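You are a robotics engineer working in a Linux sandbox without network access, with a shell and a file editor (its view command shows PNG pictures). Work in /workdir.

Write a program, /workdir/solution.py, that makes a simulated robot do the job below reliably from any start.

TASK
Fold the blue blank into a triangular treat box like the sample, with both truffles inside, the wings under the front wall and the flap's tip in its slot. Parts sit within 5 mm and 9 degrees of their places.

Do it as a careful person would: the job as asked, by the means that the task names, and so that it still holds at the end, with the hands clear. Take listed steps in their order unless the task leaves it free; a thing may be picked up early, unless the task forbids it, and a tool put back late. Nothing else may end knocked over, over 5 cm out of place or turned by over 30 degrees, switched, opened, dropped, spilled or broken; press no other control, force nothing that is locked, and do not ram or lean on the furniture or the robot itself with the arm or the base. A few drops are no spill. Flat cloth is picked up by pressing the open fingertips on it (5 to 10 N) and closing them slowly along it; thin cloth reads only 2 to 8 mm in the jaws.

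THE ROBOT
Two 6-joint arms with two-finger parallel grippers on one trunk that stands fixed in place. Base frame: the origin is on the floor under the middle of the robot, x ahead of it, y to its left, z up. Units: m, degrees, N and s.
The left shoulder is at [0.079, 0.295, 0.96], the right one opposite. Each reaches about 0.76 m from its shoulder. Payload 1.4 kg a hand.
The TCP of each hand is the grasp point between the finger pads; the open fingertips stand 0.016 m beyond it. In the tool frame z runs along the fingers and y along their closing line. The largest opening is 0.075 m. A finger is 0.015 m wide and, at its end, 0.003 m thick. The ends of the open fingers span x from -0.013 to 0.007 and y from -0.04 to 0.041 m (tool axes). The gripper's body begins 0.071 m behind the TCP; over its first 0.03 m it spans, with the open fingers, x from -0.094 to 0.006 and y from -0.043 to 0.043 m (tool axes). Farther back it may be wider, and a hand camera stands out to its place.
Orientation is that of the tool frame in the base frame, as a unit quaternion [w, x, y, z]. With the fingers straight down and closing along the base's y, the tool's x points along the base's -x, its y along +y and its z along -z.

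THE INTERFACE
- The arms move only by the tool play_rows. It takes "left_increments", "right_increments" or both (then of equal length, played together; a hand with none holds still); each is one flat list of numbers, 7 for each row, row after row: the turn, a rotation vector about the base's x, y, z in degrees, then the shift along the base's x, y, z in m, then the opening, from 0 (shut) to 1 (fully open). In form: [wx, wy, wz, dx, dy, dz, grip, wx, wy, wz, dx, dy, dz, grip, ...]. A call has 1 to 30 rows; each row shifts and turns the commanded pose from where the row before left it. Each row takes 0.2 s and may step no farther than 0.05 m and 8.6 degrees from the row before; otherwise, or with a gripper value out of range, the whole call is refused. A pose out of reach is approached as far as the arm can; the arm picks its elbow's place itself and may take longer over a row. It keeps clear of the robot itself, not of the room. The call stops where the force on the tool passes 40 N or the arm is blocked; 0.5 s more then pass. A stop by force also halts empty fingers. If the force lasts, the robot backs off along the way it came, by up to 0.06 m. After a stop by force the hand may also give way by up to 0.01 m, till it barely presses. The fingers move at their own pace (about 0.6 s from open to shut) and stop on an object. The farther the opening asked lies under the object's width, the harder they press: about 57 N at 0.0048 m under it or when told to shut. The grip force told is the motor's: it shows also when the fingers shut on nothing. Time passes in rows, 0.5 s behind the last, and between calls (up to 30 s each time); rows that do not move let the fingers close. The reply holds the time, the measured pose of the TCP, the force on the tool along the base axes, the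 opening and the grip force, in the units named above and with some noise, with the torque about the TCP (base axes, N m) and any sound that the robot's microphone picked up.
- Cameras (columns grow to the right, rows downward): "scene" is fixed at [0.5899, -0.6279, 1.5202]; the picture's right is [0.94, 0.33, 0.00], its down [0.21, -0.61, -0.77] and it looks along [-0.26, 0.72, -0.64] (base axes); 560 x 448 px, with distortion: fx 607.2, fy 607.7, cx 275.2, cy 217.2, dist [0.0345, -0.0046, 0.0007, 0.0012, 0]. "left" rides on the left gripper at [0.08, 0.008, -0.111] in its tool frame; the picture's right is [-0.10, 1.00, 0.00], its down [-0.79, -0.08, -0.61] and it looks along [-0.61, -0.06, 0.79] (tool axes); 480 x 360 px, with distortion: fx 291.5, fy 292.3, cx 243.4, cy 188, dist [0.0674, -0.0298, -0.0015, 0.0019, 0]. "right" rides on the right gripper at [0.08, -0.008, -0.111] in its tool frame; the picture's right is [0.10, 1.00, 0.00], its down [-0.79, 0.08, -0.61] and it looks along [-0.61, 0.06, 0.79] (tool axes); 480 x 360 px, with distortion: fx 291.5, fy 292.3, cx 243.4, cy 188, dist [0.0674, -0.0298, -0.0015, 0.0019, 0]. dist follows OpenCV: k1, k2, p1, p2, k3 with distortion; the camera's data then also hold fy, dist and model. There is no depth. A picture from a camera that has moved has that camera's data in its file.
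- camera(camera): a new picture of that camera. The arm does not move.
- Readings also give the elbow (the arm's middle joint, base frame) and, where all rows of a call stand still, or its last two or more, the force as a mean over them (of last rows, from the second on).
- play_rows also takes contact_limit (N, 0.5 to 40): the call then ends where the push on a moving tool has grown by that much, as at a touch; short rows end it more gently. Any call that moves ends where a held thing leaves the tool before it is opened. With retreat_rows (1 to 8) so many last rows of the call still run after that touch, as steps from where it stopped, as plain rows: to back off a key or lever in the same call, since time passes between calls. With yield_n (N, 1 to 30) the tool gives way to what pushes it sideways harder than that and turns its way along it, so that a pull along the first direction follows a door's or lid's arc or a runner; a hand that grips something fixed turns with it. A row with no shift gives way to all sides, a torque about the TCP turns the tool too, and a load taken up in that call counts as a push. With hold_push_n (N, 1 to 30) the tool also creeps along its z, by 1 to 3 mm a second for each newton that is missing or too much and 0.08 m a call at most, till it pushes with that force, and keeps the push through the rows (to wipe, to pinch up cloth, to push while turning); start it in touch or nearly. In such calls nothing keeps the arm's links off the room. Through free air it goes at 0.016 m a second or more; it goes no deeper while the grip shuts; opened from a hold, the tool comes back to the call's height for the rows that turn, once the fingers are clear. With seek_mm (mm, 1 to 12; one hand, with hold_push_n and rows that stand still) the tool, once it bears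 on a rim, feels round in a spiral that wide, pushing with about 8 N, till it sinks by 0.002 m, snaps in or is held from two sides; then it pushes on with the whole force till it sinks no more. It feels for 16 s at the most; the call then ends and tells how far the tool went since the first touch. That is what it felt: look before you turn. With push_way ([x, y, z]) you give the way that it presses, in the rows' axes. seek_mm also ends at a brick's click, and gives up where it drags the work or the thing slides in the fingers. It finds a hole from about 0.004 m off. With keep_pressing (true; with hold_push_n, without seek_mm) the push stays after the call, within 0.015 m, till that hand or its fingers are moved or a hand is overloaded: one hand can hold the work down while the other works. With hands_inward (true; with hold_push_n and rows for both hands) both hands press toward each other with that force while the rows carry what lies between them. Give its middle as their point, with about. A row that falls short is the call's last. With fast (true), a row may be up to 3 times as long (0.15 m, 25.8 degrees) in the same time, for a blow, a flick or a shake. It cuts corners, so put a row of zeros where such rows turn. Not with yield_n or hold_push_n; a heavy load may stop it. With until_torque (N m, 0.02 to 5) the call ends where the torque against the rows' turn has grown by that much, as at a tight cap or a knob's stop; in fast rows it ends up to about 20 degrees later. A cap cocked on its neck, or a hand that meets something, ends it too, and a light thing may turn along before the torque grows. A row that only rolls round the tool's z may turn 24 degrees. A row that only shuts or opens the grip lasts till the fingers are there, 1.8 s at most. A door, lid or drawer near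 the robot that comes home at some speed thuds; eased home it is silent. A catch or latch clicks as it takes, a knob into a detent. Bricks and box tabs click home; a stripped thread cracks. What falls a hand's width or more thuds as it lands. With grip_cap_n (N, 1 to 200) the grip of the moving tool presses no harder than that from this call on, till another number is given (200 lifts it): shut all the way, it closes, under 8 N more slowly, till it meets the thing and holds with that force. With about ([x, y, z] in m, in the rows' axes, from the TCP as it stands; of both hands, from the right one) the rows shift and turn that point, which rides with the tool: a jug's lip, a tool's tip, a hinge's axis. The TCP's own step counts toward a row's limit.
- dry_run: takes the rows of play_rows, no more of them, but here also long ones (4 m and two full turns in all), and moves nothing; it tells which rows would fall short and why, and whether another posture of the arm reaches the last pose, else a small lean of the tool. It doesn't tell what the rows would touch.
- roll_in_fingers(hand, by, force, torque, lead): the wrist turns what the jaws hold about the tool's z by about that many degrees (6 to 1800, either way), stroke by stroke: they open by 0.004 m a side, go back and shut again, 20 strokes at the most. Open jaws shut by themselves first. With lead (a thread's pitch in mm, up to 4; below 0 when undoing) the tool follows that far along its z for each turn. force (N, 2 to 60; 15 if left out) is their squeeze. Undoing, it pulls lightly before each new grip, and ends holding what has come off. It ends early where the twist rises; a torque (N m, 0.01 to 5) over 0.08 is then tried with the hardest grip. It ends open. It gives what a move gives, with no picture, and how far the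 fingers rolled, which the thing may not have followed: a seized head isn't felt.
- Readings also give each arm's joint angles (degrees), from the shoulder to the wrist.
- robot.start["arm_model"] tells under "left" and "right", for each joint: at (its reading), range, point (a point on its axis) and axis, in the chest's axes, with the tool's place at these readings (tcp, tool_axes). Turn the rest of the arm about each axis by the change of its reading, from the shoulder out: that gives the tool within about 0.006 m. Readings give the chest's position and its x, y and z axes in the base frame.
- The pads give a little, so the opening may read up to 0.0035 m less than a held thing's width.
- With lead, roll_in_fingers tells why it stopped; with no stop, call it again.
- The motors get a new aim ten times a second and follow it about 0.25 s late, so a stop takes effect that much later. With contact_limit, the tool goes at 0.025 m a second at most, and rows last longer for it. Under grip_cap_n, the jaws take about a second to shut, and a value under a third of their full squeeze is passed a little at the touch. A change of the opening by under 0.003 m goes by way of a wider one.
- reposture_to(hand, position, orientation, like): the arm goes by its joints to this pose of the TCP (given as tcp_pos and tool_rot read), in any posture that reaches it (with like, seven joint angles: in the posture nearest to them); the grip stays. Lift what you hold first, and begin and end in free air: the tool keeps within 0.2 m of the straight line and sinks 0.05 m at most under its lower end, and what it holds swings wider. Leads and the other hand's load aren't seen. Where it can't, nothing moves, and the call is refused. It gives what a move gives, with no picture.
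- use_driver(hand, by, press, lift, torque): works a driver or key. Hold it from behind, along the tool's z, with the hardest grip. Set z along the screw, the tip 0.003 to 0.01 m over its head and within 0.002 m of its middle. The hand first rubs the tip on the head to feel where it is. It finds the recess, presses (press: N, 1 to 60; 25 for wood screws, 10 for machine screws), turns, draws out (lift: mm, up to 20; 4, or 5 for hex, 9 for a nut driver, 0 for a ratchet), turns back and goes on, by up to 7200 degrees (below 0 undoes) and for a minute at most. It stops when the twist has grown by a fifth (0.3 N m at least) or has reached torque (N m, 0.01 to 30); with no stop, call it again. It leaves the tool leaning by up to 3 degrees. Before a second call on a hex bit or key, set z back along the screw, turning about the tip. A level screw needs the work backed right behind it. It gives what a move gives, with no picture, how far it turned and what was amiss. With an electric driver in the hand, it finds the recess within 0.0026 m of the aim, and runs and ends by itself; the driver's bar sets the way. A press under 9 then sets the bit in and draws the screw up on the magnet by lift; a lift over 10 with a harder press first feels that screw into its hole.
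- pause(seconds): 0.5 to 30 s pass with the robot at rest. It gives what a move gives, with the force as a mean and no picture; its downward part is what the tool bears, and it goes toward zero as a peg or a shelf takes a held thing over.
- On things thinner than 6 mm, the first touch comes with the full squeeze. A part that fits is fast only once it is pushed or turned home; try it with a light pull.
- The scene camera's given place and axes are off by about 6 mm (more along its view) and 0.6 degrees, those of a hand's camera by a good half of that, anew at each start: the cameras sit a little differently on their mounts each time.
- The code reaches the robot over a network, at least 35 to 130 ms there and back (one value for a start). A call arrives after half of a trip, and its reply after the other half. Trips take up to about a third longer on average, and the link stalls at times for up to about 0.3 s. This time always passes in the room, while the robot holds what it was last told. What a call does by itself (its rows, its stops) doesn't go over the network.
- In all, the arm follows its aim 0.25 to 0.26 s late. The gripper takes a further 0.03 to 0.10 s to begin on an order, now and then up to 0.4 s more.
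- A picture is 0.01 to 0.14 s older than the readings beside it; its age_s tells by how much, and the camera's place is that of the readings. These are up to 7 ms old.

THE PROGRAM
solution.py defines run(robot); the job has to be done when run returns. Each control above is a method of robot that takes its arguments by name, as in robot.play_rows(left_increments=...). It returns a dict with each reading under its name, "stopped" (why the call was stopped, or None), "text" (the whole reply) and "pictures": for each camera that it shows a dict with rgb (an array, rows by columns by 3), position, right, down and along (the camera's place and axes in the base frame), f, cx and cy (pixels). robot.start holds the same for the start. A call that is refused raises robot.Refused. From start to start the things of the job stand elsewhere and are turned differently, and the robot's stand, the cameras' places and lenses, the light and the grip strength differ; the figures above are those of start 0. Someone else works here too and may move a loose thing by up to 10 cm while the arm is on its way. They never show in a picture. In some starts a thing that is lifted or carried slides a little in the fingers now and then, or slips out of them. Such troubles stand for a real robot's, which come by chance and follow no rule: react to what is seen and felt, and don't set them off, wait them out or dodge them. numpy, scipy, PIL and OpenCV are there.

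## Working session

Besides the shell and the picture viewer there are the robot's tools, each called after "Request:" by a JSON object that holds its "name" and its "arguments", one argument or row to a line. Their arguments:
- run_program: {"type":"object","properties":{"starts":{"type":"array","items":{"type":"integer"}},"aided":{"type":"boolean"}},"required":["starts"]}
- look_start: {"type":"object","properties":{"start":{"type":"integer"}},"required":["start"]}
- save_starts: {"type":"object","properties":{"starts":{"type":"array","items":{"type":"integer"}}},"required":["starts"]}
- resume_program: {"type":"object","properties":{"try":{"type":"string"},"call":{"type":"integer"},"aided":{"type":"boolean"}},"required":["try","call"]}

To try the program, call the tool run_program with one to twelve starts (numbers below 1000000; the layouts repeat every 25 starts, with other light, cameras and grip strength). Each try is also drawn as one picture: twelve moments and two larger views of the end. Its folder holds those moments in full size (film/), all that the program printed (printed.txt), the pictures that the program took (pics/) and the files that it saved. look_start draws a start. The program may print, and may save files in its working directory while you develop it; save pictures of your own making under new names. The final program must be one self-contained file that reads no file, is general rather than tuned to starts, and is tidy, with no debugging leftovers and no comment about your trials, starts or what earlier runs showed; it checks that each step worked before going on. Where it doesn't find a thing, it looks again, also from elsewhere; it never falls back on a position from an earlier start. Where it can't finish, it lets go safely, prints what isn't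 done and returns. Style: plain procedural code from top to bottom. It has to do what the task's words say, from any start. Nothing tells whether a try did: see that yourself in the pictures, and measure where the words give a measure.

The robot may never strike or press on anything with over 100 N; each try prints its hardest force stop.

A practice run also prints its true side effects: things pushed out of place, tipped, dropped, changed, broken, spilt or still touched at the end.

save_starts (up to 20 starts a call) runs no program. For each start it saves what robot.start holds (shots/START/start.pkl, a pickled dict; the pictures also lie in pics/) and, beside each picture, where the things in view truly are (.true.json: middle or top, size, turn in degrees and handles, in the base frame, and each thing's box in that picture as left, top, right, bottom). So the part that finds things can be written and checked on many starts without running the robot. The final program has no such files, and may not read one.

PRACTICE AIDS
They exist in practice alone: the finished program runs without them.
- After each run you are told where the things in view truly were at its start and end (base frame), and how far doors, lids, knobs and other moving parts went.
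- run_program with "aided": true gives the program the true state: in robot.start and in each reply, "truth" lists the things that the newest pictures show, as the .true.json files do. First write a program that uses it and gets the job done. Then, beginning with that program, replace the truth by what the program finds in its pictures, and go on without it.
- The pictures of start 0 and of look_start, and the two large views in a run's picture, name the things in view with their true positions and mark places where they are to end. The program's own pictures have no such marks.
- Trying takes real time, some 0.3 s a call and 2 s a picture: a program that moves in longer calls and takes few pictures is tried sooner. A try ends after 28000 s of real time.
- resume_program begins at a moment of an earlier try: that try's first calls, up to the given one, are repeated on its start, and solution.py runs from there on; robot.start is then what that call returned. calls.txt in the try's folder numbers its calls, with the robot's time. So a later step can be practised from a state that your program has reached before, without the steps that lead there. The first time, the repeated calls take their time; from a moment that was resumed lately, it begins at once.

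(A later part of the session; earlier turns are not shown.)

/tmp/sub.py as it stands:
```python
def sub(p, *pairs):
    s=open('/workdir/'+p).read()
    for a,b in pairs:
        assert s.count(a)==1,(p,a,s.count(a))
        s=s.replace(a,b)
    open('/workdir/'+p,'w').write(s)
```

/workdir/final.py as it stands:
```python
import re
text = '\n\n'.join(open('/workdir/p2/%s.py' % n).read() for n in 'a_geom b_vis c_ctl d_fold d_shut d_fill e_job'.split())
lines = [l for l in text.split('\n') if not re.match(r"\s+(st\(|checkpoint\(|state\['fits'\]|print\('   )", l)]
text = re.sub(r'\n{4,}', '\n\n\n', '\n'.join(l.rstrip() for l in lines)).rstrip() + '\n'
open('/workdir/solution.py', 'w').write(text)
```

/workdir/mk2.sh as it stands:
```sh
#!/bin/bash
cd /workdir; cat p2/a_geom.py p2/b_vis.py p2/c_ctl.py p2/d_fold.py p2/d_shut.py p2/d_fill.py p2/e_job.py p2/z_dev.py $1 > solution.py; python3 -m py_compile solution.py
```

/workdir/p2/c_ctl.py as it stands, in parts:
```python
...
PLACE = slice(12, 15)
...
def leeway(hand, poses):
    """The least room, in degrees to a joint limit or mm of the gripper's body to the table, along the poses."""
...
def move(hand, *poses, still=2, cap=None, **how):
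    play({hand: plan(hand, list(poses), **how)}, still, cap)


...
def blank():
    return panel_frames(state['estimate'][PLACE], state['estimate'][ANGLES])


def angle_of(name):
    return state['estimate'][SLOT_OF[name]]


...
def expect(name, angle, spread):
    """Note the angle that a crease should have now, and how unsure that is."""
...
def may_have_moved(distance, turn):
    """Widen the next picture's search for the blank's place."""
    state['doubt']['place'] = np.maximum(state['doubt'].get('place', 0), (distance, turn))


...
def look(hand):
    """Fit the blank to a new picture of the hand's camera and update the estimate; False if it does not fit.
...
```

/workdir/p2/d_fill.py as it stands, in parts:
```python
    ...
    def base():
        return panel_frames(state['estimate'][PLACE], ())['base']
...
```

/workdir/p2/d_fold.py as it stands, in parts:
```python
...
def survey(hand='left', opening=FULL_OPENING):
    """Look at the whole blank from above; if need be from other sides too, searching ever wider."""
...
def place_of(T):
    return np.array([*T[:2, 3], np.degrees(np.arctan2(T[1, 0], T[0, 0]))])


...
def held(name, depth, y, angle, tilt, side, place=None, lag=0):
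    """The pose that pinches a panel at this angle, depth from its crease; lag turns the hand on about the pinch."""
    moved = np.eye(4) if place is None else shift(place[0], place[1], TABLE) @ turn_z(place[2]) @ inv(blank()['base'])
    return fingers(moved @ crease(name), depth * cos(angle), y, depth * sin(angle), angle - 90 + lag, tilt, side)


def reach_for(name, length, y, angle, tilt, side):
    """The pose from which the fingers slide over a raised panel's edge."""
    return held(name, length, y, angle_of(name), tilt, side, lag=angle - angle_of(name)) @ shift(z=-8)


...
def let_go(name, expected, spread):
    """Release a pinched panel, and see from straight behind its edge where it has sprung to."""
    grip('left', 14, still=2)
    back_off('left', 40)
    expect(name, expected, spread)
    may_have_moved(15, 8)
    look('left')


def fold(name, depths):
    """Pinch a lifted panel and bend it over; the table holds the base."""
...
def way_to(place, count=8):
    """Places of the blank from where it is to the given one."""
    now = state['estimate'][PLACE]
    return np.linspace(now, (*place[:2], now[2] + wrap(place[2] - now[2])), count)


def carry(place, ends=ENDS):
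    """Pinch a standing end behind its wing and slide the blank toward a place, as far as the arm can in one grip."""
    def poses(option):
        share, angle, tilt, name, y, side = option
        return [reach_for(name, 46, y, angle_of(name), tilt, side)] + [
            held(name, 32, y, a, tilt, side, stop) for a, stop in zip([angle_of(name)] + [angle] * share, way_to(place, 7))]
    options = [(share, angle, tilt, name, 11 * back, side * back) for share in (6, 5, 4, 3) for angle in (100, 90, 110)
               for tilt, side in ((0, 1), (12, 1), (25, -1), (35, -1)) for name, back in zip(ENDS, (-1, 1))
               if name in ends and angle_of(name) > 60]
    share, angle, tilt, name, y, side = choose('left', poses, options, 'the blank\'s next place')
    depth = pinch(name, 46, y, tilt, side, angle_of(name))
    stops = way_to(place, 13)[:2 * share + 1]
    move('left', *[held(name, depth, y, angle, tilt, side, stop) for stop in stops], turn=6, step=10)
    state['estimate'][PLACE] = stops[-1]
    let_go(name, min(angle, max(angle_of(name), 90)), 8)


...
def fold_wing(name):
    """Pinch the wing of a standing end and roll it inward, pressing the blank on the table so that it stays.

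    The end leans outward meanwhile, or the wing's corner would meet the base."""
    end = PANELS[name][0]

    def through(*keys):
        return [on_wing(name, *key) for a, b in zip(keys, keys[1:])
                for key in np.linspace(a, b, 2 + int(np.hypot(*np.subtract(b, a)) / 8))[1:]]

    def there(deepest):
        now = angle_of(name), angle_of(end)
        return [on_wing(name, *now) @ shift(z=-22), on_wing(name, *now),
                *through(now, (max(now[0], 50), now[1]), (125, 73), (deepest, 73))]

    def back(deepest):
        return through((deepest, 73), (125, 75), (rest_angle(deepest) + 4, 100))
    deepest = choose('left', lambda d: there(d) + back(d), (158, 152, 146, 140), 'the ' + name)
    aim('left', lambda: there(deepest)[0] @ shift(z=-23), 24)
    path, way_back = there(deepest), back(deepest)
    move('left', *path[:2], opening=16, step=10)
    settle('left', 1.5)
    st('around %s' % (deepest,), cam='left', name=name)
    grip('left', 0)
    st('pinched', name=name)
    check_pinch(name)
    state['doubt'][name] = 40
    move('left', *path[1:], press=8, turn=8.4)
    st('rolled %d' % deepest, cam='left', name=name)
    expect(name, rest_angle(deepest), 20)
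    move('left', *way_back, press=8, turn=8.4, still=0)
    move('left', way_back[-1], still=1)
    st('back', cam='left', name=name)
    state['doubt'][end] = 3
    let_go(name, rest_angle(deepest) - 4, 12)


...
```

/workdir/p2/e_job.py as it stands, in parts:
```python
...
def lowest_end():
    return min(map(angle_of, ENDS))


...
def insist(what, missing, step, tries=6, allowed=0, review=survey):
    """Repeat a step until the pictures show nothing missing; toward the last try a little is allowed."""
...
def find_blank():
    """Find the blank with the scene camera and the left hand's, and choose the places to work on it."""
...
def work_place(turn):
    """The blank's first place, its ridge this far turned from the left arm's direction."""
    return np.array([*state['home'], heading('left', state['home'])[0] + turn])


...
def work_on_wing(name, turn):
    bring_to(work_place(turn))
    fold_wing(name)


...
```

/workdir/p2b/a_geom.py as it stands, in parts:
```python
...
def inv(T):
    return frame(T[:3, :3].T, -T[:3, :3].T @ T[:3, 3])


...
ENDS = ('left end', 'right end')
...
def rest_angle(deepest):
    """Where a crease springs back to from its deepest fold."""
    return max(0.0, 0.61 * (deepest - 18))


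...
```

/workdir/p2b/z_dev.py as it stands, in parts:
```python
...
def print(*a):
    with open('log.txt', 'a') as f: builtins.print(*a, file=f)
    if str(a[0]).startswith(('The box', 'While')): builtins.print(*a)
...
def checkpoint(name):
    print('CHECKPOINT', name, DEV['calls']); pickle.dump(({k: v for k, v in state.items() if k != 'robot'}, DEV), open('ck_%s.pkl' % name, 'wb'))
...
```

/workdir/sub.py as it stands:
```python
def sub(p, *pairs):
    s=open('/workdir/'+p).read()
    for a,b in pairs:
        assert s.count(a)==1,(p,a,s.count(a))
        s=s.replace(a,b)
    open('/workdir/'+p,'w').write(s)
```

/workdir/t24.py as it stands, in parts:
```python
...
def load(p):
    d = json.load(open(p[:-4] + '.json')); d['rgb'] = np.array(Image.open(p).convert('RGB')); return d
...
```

```bash
cd /workdir && python3 - <<'EOF'
from sub import sub
sub('p2/d_fold.py',
('''    """Release a pinched panel, and see from straight behind its edge where it has sprung to."""''',
 '''    """Release a pinched panel, and see from straight behind its edge where it has sprung to; False if that does not show."""'''),
('''    may_have_moved(15, 8)
    look('left')


def fold(''','''    may_have_moved(15, 8)
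    return look('left')


def fold('''),
('''    The end leans outward meanwhile, or the wing's corner would meet the base."""''',
 '''    The end leans outward meanwhile, or the wing's corner would meet the base.
    If the blank has turned with the hand after all, the wing has bent that much less."""'''),
('''    path, way_back = there(deepest), back(deepest)
    move('left', *path[:2], opening=16, step=10)''','''    path, way_back, before = there(deepest), back(deepest), blank()['base']
    move('left', *path[:2], opening=16 + angle_of(name) / 6, step=10)'''),
('''    let_go(name, rest_angle(deepest) - 4, 12)
''','''    if not let_go(name, rest_angle(deepest) - 4, 12):
        survey()
    dragged = place_of(inv(before) @ blank()['base'])[2] * (1 if name == 'left wing' else -1)
    print('   dragged', dragged)
    if dragged > 8:
        expect(name, np.clip(74 - dragged, 20, max(20, angle_of(name))), 3)
'''))
EOF
cat > t42.py <<'EOF'
import sys,glob,gzip,pickle,copy,re,numpy as np,cv2
cv2.setNumThreads(1)
G={}; exec(compile(''.join(open('/workdir/p2/%s.py'%n).read()+'\n' for n in 'a_geom b_vis c_ctl d_fold d_shut d_fill e_job z_dev'.split()),'dev','exec'),G); S=G['state']
globals().update({k:v for k,v in G.items() if k not in ('print',)})
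hand,before,pic,truth=pickle.load(gzip.open('runs/113_start221/look_030.pkl')); S.update(before)
S['home']=np.array([471.,196])
def room(place):
    def poses(option):
        share, angle, tilt, name, y, side = option
        return [reach_for(name, 46, y, angle_of(name), tilt, side)] + [
            held(name, 32, y, a, tilt, side, stop) for a, stop in zip([angle_of(name)] + [angle] * share, way_to(place, 7))]
    out=[]
    for share in (6,5,4,3,2,1):
        options = [(share, angle, tilt, name, 11 * back, side * back) for angle in (100, 90, 110)
               for tilt, side in ((0, 1), (12, 1), (25, -1), (35, -1)) for name, back in zip(ENDS, (-1, 1))]
        r,o=max((round(leeway('left',poses(o))),o) for o in options); out.append('%d:%d%s'%(share,r,o[3][0]+str(o[2])))
    return ' '.join(out)
for p in ((451,165,-27),(451,165,-20),(451,165,-35),(470,170,-27),(480,80,-27),(440,190,-27)):
    S['estimate'][PLACE]=p; S['home']=np.array([p[0]+20,p[1]+25]); print(p,work_place(100).round(),room(work_place(100)))
EOF
python3 t42.py
```

```text
(451, 165, -27) [471. 190.  85.] 6:12r25 5:12r25 4:12r25 3:12r25 2:12r25 1:28r0
(451, 165, -20) [471. 190.  85.] 6:19r25 5:19r25 4:19r25 3:19r25 2:19r25 1:23r0
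(451, 165, -35) [471. 190.  85.] 6:4r25 5:4r25 4:4r25 3:4r25 2:16r0 1:35l0
(470, 170, -27) [490. 195.  86.] 6:10r25 5:10r25 4:10r25 3:10r25 2:12l0 1:28l0
(480, 80, -27) [500. 105.  76.] 6:20l25 5:20l25 4:20l25 3:20l25 2:20l25 1:20l25
(440, 190, -27) [460. 215.  88.] 6:8r25 5:8r25 4:8r25 3:8r25 2:14r0 1:31l0
```

```bash
cd /workdir && python3 - <<'EOF'
from sub import sub
sub('p2/d_fold.py',
("expect(name, np.clip(74 - dragged, 20, max(20, angle_of(name))), 3)","expect(name, max(20, 74 - dragged), 8)"),
("for share in (6, 5, 4, 3) for angle in (100, 90, 110)","for share in (6, 5, 4, 3, 2) for angle in (100, 90, 110)"))
EOF
cat > e42.py <<'EOF'
def fold_box():
    find_blank()
    checkpoint('found')
    insist('folding the ends', lambda: 89 - lowest_end(), work_on_ends, 36, 5)
    checkpoint('ends')
    for name, turn in 2 * (('right wing', 143), ('left wing', 35)):
        insist('folding the ' + name, lambda: 74 - angle_of(name), lambda: work_on_wing(name, turn), 6, 12)
    checkpoint('wings')
EOF
./mk2.sh e42.py
```

```text
(no output)
```

Request:
{"name": "run_program", "arguments": {
  "starts": [221,114,130,113],
  "aided": true
}}

```text
start 221: the program ran to its end; ended at 491 s after 290 calls; force stops 0; side effects: none; picture: runs/114_start221/film.png
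truly, at the start (base frame, m): blue box blank middle [0.474, 0.194, 0.751], turned 12.0 degrees; gold truffle middle [0.445, -0.05, 0.764], turned -36.0 degrees; gold truffle middle [0.449, -0.126, 0.764], turned -93.0 degrees; blue box blank left end middle [0.406, 0.18, 0.751], turned to 0.0 degrees (shut 90.0, open 0.0); blue box blank left wing middle [0.399, 0.152, 0.751], turned to 0.0 degrees (shut 90.0, open 0.0); blue box blank back middle [0.459, 0.264, 0.751], turned to 0.0 degrees (shut 120.0, open 0.0); ruler middle [0.42, -0.48, 0.751], turned -10.0 degrees; blue box blank front middle [0.488, 0.127, 0.751], turned to 0.0 degrees (shut 120.0, open 0.0); blue box blank flap middle [0.448, 0.316, 0.751], turned to 0.0 degrees (shut 120.0, open 0.0); blue box blank tip middle [0.442, 0.346, 0.751], turned to 0.0 degrees (shut 90.0, open 0.0); blue box blank right end middle [0.542, 0.209, 0.751], turned to 0.0 degrees (shut 90.0, open 0.0); blue box blank right wing middle [0.56, 0.185, 0.751], turned to 0.0 degrees (shut 90.0, open 0.0); truffle dish middle [0.451, -0.097, 0.754], turned -93.0 degrees; base of the mint box middle [0.673, 0.193, 0.774], turned to -0.0 degrees (shut 0.0, open 19.0); kitchen scale tare button middle [0.604, -0.515, 0.769], slid to -0.0 (shut 0.0, open 0.002); right side of the mint box middle [0.677, 0.158, 0.766], turned to 0.0 degrees (shut 0.0, open 19.0)
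truly, at the end (base frame, m): blue box blank middle [0.485, 0.176, 0.751], turned 5.0 degrees; gold truffle middle [0.445, -0.05, 0.764], turned -36.0 degrees; gold truffle middle [0.449, -0.126, 0.764], turned -93.0 degrees; ruler middle [0.42, -0.48, 0.751], turned -10.0 degrees; blue box blank tip middle [0.471, 0.331, 0.752], turned to 0.1 degrees (shut 90.0, open 0.0); blue box blank flap middle [0.474, 0.3, 0.752], turned to -0.0 degrees (shut 120.0, open 0.0); finished sample box middle [0.529, 0.477, 0.782], turned -110.0 degrees; blue box blank back middle [0.479, 0.247, 0.751], turned to 0.8 degrees (shut 120.0, open 0.0); blue box blank left end middle [0.437, 0.172, 0.77], turned to 94.2 degrees (shut 90.0, open 0.0); blue box blank left wing middle [0.449, 0.155, 0.777], turned to 87.8 degrees (shut 90.0, open 0.0); kitchen scale tare button middle [0.604, -0.515, 0.769], slid to -0.0 (shut 0.0, open 0.002); blue box blank right end middle [0.534, 0.181, 0.77], turned to 93.6 degrees (shut 90.0, open 0.0); blue box blank right wing middle [0.524, 0.161, 0.778], turned to 82.7 degrees (shut 90.0, open 0.0); truffle dish middle [0.451, -0.097, 0.754], turned -93.0 degrees; blue box blank front middle [0.491, 0.108, 0.751], turned to 1.1 degrees (shut 120.0, open 0.0); kitchen scale middle [0.69, -0.46, 0.759], turned -90.0 degrees
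truly, parts that move: blue box blank left end turns from 90 (shut) to 0 (open) degrees: 0 at the start, 0 to 166.4 on the way, 94.2 at the end; blue box blank left wing turns from 90 (shut) to 0 (open) degrees: 0 at the start, -4.6 to 155.4 on the way, 87.8 at the end; blue box blank back turns from 120 (shut) to 0 (open) degrees: 0 at the start, 0 to 1.6 on the way, 0.8 at the end; blue box blank front turns from 120 (shut) to 0 (open) degrees: 0 at the start, -0.1 to 1.5 on the way, 1.1 at the end; blue box blank flap turns from 120 (shut) to 0 (open) degrees: 0 at the start, 0 to 0 on the way, -0 at the end; blue box blank tip turns from 90 (shut) to 0 (open) degrees: 0 at the start, 0 to 0.1 on the way, 0.1 at the end; blue box blank right end turns from 90 (shut) to 0 (open) degrees: 0 at the start, 0 to 167.5 on the way, 93.6 at the end; blue box blank right wing turns from 90 (shut) to 0 (open) degrees: 0 at the start, -9.3 to 155 on the way, 82.7 at the end
The box is shut with both truffles inside.

start 114: the program ran to its end; ended at 385 s after 243 calls; force stops 0; side effects: none; picture: runs/114_start114/film.png
truly, at the start (base frame, m): blue box blank middle [0.488, 0.209, 0.751], turned 36.0 degrees; gold truffle middle [0.467, 0.011, 0.764], turned -106.0 degrees; gold truffle middle [0.451, -0.045, 0.764], turned -106.0 degrees; ruler middle [0.42, -0.43, 0.751], turned -10.0 degrees; finished sample box middle [0.443, 0.552, 0.782], turned -94.0 degrees; blue box blank tip middle [0.397, 0.334, 0.751], turned to 0.0 degrees (shut 90.0, open 0.0); blue box blank flap middle [0.415, 0.309, 0.751], turned to 0.0 degrees (shut 120.0, open 0.0); kitchen scale tare button middle [0.604, -0.465, 0.769], slid to -0.0 (shut 0.0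, open 0.002); blue box blank back middle [0.446, 0.266, 0.751], turned to 0.0 degrees (shut 120.0, open 0.0); kitchen scale middle [0.69, -0.41, 0.759], turned -90.0 degrees
truly, at the end (base frame, m): blue box blank middle [0.496, 0.204, 0.751], turned 20.0 degrees; gold truffle middle [0.467, 0.011, 0.764], turned -106.0 degrees; gold truffle middle [0.451, -0.045, 0.764], turned -106.0 degrees; ruler middle [0.42, -0.43, 0.751], turned -10.0 degrees; blue box blank tip middle [0.442, 0.35, 0.752], turned to -0.0 degrees (shut 90.0, open 0.0); blue box blank flap middle [0.453, 0.321, 0.751], turned to 0.0 degrees (shut 120.0, open 0.0); finished sample box middle [0.443, 0.552, 0.782], turned -94.0 degrees; blue box blank back middle [0.471, 0.271, 0.751], turned to 0.4 degrees (shut 120.0, open 0.0); blue box blank left end middle [0.449, 0.188, 0.77], turned to 92.3 degrees (shut 90.0, open 0.0); blue box blank left wing middle [0.466, 0.174, 0.778], turned to 83.0 degrees (shut 90.0, open 0.0); blue box blank right end middle [0.542, 0.222, 0.77], turned to 93.0 degrees (shut 90.0, open 0.0); kitchen scale tare button middle [0.604, -0.465, 0.769], slid to -0.0 (shut 0.0, open 0.002); blue box blank right wing middle [0.538, 0.2, 0.779], turned to 76.4 degrees (shut 90.0, open 0.0); blue box blank front middle [0.52, 0.14, 0.751], turned to 1.2 degrees (shut 120.0, open 0.0); kitchen scale middle [0.69, -0.41, 0.759], turned -90.0 degrees; base of the mint box middle [0.673, 0.243, 0.774], turned to -0.0 degrees (shut 0.0, open 19.0)
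truly, parts that move: blue box blank tip turns from 90 (shut) to 0 (open) degrees: 0 at the start, 0 to 0 on the way, -0 at the end; blue box blank flap turns from 120 (shut) to 0 (open) degrees: 0 at the start, 0 to 0 on the way, 0 at the end; kitchen scale tare button slides from 0 (shut) to 2 (open) mm: -0 at the start, -0 to -0 on the way, -0 at the end; blue box blank back turns from 120 (shut) to 0 (open) degrees: 0 at the start, 0 to 1.3 on the way, 0.4 at the end; strip of glue dots on the roll turns from 45 (shut) to -60 (open) degrees: -0 at the start, -0 to -0 on the way, -0 at the end; blue box blank right end turns from 90 (shut) to 0 (open) degrees: 0 at the start, 0 to 166.8 on the way, 93 at the end; blue box blank right wing turns from 90 (shut) to 0 (open) degrees: 0 at the start, -5.8 to 145.5 on the way, 76.4 at the end; blue box blank left end turns from 90 (shut) to 0 (open) degrees: 0 at the start, 0 to 166.7 on the way, 92.3 at the end
The box is shut with both truffles inside.

start 130: the program ran to its end; ended at 388 s after 239 calls; force stops 0; side effects: none; picture: runs/114_start130/film.png
truly, at the start (base frame, m): blue box blank middle [0.482, 0.144, 0.751], turned 26.0 degrees; gold truffle middle [0.488, -0.099, 0.764], turned -72.0 degrees; gold truffle middle [0.505, -0.145, 0.764], turned 37.0 degrees; blue box blank left end middle [0.42, 0.114, 0.751], turned to 0.0 degrees (shut 90.0, open 0.0); blue box blank left wing middle [0.42, 0.084, 0.751], turned to 0.0 degrees (shut 90.0, open 0.0); blue box blank back middle [0.451, 0.208, 0.751], turned to 0.0 degrees (shut 120.0, open 0.0); blue box blank flap middle [0.427, 0.255, 0.751], turned to 0.0 degrees (shut 120.0, open 0.0); blue box blank tip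 middle [0.414, 0.283, 0.751], turned to 0.0 degrees (shut 90.0, open 0.0); ruler middle [0.47, -0.53, 0.751], turned -10.0 degrees; blue box blank front middle [0.513, 0.082, 0.751], turned to 0.0 degrees (shut 120.0, open 0.0); blue box blank right end middle [0.544, 0.175, 0.751], turned to 0.0 degrees (shut 90.0, open 0.0); blue box blank right wing middle [0.568, 0.157, 0.751], turned to 0.0 degrees (shut 90.0, open 0.0); truffle dish middle [0.497, -0.127, 0.754], turned -72.0 degrees; finished sample box middle [0.533, 0.46, 0.782], turned -71.0 degrees
truly, at the end (base frame, m): blue box blank middle [0.483, 0.135, 0.751], turned 6.0 degrees; gold truffle middle [0.488, -0.099, 0.764], turned -72.0 degrees; gold truffle middle [0.505, -0.145, 0.764], turned 37.0 degrees; blue box blank tip middle [0.466, 0.29, 0.753], turned to -0.0 degrees (shut 90.0, open 0.0); ruler middle [0.47, -0.53, 0.751], turned -10.0 degrees; blue box blank flap middle [0.469, 0.259, 0.752], turned to -0.0 degrees (shut 120.0, open 0.0); blue box blank back middle [0.475, 0.206, 0.751], turned to 0.9 degrees (shut 120.0, open 0.0); blue box blank left end middle [0.433, 0.13, 0.77], turned to 89.5 degrees (shut 90.0, open 0.0); blue box blank left wing middle [0.445, 0.113, 0.779], turned to 83.0 degrees (shut 90.0, open 0.0); blue box blank right end middle [0.533, 0.141, 0.77], turned to 90.3 degrees (shut 90.0, open 0.0); truffle dish middle [0.497, -0.127, 0.754], turned -72.0 degrees; blue box blank right wing middle [0.524, 0.121, 0.779], turned to 80.2 degrees (shut 90.0, open 0.0); kitchen scale tare button middle [0.654, -0.565, 0.769], slid to -0.0 (shut 0.0, open 0.002); blue box blank front middle [0.491, 0.067, 0.751], turned to 1.2 degrees (shut 120.0, open 0.0)
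truly, parts that move: blue box blank left end turns from 90 (shut) to 0 (open) degrees: 0 at the start, 0 to 166 on the way, 89.5 at the end; blue box blank left wing turns from 90 (shut) to 0 (open) degrees: 0 at the start, -2.4 to 155 on the way, 83 at the end; blue box blank back turns from 120 (shut) to 0 (open) degrees: 0 at the start, 0 to 1.9 on the way, 0.9 at the end; blue box blank flap turns from 120 (shut) to 0 (open) degrees: 0 at the start, 0 to 0 on the way, -0 at the end; blue box blank tip turns from 90 (shut) to 0 (open) degrees: 0 at the start, 0 to 0 on the way, -0 at the end; blue box blank front turns from 120 (shut) to 0 (open) degrees: 0 at the start, 0 to 1.5 on the way, 1.2 at the end; blue box blank right end turns from 90 (shut) to 0 (open) degrees: 0 at the start, 0 to 166.8 on the way, 90.3 at the end; blue box blank right wing turns from 90 (shut) to 0 (open) degrees: 0 at the start, -5.9 to 149.8 on the way, 80.2 at the end
The box is shut with both truffles inside.

start 113: the program ran to its end; ended at 425 s after 260 calls; force stops 0; side effects: none; picture: runs/114_start113/film.png
truly, at the start (base frame, m): blue box blank middle [0.461, 0.222, 0.751], turned 30.0 degrees; gold truffle middle [0.485, 0.013, 0.764], turned -92.0 degrees; gold truffle middle [0.483, -0.045, 0.764], turned -92.0 degrees; ruler middle [0.47, -0.43, 0.751], turned -10.0 degrees; blue box blank left wing middle [0.402, 0.159, 0.751], turned to 0.0 degrees (shut 90.0, open 0.0); blue box blank left end middle [0.401, 0.188, 0.751], turned to 0.0 degrees (shut 90.0, open 0.0); blue box blank back middle [0.426, 0.284, 0.751], turned to 0.0 degrees (shut 120.0, open 0.0); blue box blank flap middle [0.4, 0.33, 0.751], turned to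 0.0 degrees (shut 120.0, open 0.0); blue box blank front middle [0.495, 0.162, 0.751], turned to 0.0 degrees (shut 120.0, open 0.0); blue box blank tip middle [0.384, 0.357, 0.751], turned to 0.0 degrees (shut 90.0, open 0.0); blue box blank right end middle [0.521, 0.257, 0.751], turned to 0.0 degrees (shut 90.0, open 0.0); truffle dish middle [0.484, -0.016, 0.754], turned -92.0 degrees; blue box blank right wing middle [0.546, 0.24, 0.751], turned to 0.0 degrees (shut 90.0, open 0.0)
truly, at the end (base frame, m): blue box blank middle [0.466, 0.228, 0.751], turned 25.0 degrees; gold truffle middle [0.485, 0.013, 0.764], turned -92.0 degrees; gold truffle middle [0.483, -0.045, 0.764], turned -92.0 degrees; blue box blank tip middle [0.4, 0.369, 0.753], turned to -0.0 degrees (shut 90.0, open 0.0); blue box blank flap middle [0.413, 0.341, 0.752], turned to 0.0 degrees (shut 120.0, open 0.0); ruler middle [0.47, -0.43, 0.751], turned -10.0 degrees; blue box blank back middle [0.436, 0.293, 0.751], turned to 0.8 degrees (shut 120.0, open 0.0); blue box blank left end middle [0.421, 0.208, 0.77], turned to 93.9 degrees (shut 90.0, open 0.0); finished sample box middle [0.53, 0.526, 0.782], turned -83.0 degrees; blue box blank left wing middle [0.439, 0.196, 0.778], turned to 85.2 degrees (shut 90.0, open 0.0); blue box blank right end middle [0.51, 0.249, 0.77], turned to 92.7 degrees (shut 90.0, open 0.0); blue box blank right wing middle [0.508, 0.228, 0.778], turned to 81.7 degrees (shut 90.0, open 0.0); blue box blank front middle [0.495, 0.166, 0.751], turned to 1.0 degrees (shut 120.0, open 0.0); kitchen scale tare button middle [0.654, -0.465, 0.769], slid to -0.0 (shut 0.0, open 0.002); kitchen scale middle [0.74, -0.41, 0.759], turned -90.0 degrees; blue card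 snippet middle [0.686, -0.216, 0.75], turned -125.0 degrees
truly, parts that move: blue box blank left wing turns from 90 (shut) to 0 (open) degrees: 0 at the start, -4.9 to 157.4 on the way, 85.2 at the end; blue box blank left end turns from 90 (shut) to 0 (open) degrees: 0 at the start, 0 to 166.5 on the way, 93.9 at the end; blue box blank back turns from 120 (shut) to 0 (open) degrees: 0 at the start, 0 to 2.5 on the way, 0.8 at the end; blue box blank flap turns from 120 (shut) to 0 (open) degrees: 0 at the start, 0 to 0 on the way, 0 at the end; blue box blank front turns from 120 (shut) to 0 (open) degrees: 0 at the start, 0 to 3.1 on the way, 1 at the end; blue box blank tip turns from 90 (shut) to 0 (open) degrees: 0 at the start, 0 to 0 on the way, -0 at the end; blue box blank right end turns from 90 (shut) to 0 (open) degrees: 0 at the start, 0 to 166.1 on the way, 92.7 at the end; blue box blank right wing turns from 90 (shut) to 0 (open) degrees: 0 at the start, -3 to 151.2 on the way, 81.7 at the end
The box is shut with both truffles inside.
```

```bash
cd /workdir && for r in 221 114 130 113; do echo "== $r"; awk '/CHECKPOINT ends/{f=1} /CHECKPOINT wings/{f=0} f' runs/114_start$r/log.txt | grep -E "rolled|wing|dragged" | sed -E 's/ (w|F|tip|j) (\[[^]]*\]|[0-9. f]*)//g; s/(front|back|flap|Rend|Lend)=-?[0-9]+ ?//g; s/(dragged -?[0-9]+)\.[0-9]*/\1/' | cut -c1-110 | tr '\n' '|' | sed 's/  */ /g' | cut -c1-1100; echo; done
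```

```text
== 221
 rolled 158 231F [ 1.4 -1.9 5.4] T 476 193 128 Rwing=155| back 234F [-5.7 3.4 2. ] T 482 196 133 t1 Rwing=95|Ll 237 True 115/118 b1.9 [474 197 134] T 482 195 133 Rwing=83 | dragged -5| rolled 158 263F [2.6 0.2 4.7] T 478 185 19 t1 Lwing=154| back 266F [-1.2 -0.1 1.2] T 484 180 15 t1 Lwing=96|Ll 269 True 117/118 b2.0 [474 191 12] T 482 184 12 Lwing=82 ERR Lwing-10| dragged -8|Ll 271 True 137/138 b2.0 [474 191 12] T 482 184 12 ERR Lwing-12|Ll 273 True 101/105 b1.3 [474 191 12] T 482 184 12 ERR Lwing-12| rolled 158 280F [ 1.9 -0.1 5.3] T 482 179 9 t1 Lwing=155| back 283F [-6. 0.2 1.9] T 485 176 5 t2 Lwing=97|Ll 286 True 121/121 b1.2 [478 184 6] T 485 176 5 Lwing=88 | dragged -6|

== 114
 rolled 158 202F [-0.4 -2.3 7.3] T 477 220 122 t1 Rwing=146| back 205F [-1.6 0.3 -0.5] T 483 216 124 t1 Rwing=82|Ll 208 True 106/112 b2.0 [468 214 123] T 483 216 124 Rwing=76 | dragged 6| rolled 158 233F [1.7 0.6 4.6] T 494 205 21 Lwing=156| back 236F [-4.9 -0.8 2.2] T 496 204 20 Lwing=93|Ll 239 True 112/112 b2.1 [478 208 20] T 496 204 20 Lwing=83 | dragged -2|

== 130
 rolled 158 197F [-0.3 -0.9 6.5] T 469 153 118 t2 Rwing=150 Lwing=-1| back 200F [-0.4 0.9 -0.7] T 473 148 118 Rwing=85|Ll 203 True 98/98 b2.3 [457 148 118] T 473 148 118 Rwing=80 | dragged 3| rolled 158 229F [ 3.2 -0.4 5.9] T 483 138 11 Lwing=155| back 232F [-7.5 -0.2 2.9] T 483 135 7 t1 Lwing=97|Ll 235 True 86/86 b2.4 [467 142 6] T 483 135 6 Lwing=83 | dragged -7|

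== 113
 rolled 158 200F [-0.6 -0.7 12.3] T 436 229 108 t2 Rwing=126| back 203F [ 1.1 -1.8 -0.2] T 451 221 122 t3 Rwing=77|Ll 206 True 134/134 b2.1 [454 212 123] T 449 221 124 Rwing=66 | dragged 8| rolled 158 219F [-2.7 -0.9 13.4] T 451 220 123 t1 Rwing=151| back 222F [ 5.8 -3.3 -0.7] T 451 220 122 Rwing=89|Ll 225 True 125/126 b1.3 [448 209 126] T 445 218 127 Rwing=82 | dragged -3| rolled 158 250F [ 2.6 -0.5 3.6] T 462 224 21 t2 Lwing=157| back 253F [-2.2 -0.1 0.8] T 466 228 25 t2 Lwing=88|Ll 256 True 115/116 b2.1 [468 223 24] T 466 228 25 Lwing=85 | dragged 0|
```

```bash
cd /workdir && cp -r p2 p2_bak23 && python3 final.py && awk 'length>125{print FILENAME": "FNR": "length}' solution.py; diff final_v3.py solution.py; grep -nE "DEV|checkpoint|\bst\(|truth|open\(|pickle" solution.py; cp solution.py final_v4.py
```

```text
1045c1045
<     """Release a pinched panel, and see from straight behind its edge where it has sprung to."""
---
>     """Release a pinched panel, and see from straight behind its edge where it has sprung to; False if that does not show."""
1050c1050
<     look('left')
---
>     return look('left')
1077c1077
<     options = [(share, angle, tilt, name, 11 * back, side * back) for share in (6, 5, 4, 3) for angle in (100, 90, 110)
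---
>     options = [(share, angle, tilt, name, 11 * back, side * back) for share in (6, 5, 4, 3, 2) for angle in (100, 90, 110)
1121c1121,1122
<     The end leans outward meanwhile, or the wing's corner would meet the base."""
---
>     The end leans outward meanwhile, or the wing's corner would meet the base.
>     If the blank has turned with the hand after all, the wing has bent that much less."""
1137,1138c1138,1139
<     path, way_back = there(deepest), back(deepest)
<     move('left', *path[:2], opening=16, step=10)
---
>     path, way_back, before = there(deepest), back(deepest), blank()['base']
>     move('left', *path[:2], opening=16 + angle_of(name) / 6, step=10)
1148c1149,1153
<     let_go(name, rest_angle(deepest) - 4, 12)
---
>     if not let_go(name, rest_angle(deepest) - 4, 12):
>         survey()
>     dragged = place_of(inv(before) @ blank()['base'])[2] * (1 if name == 'left wing' else -1)
>     if dragged > 8:
>         expect(name, max(20, 74 - dragged), 8)
```

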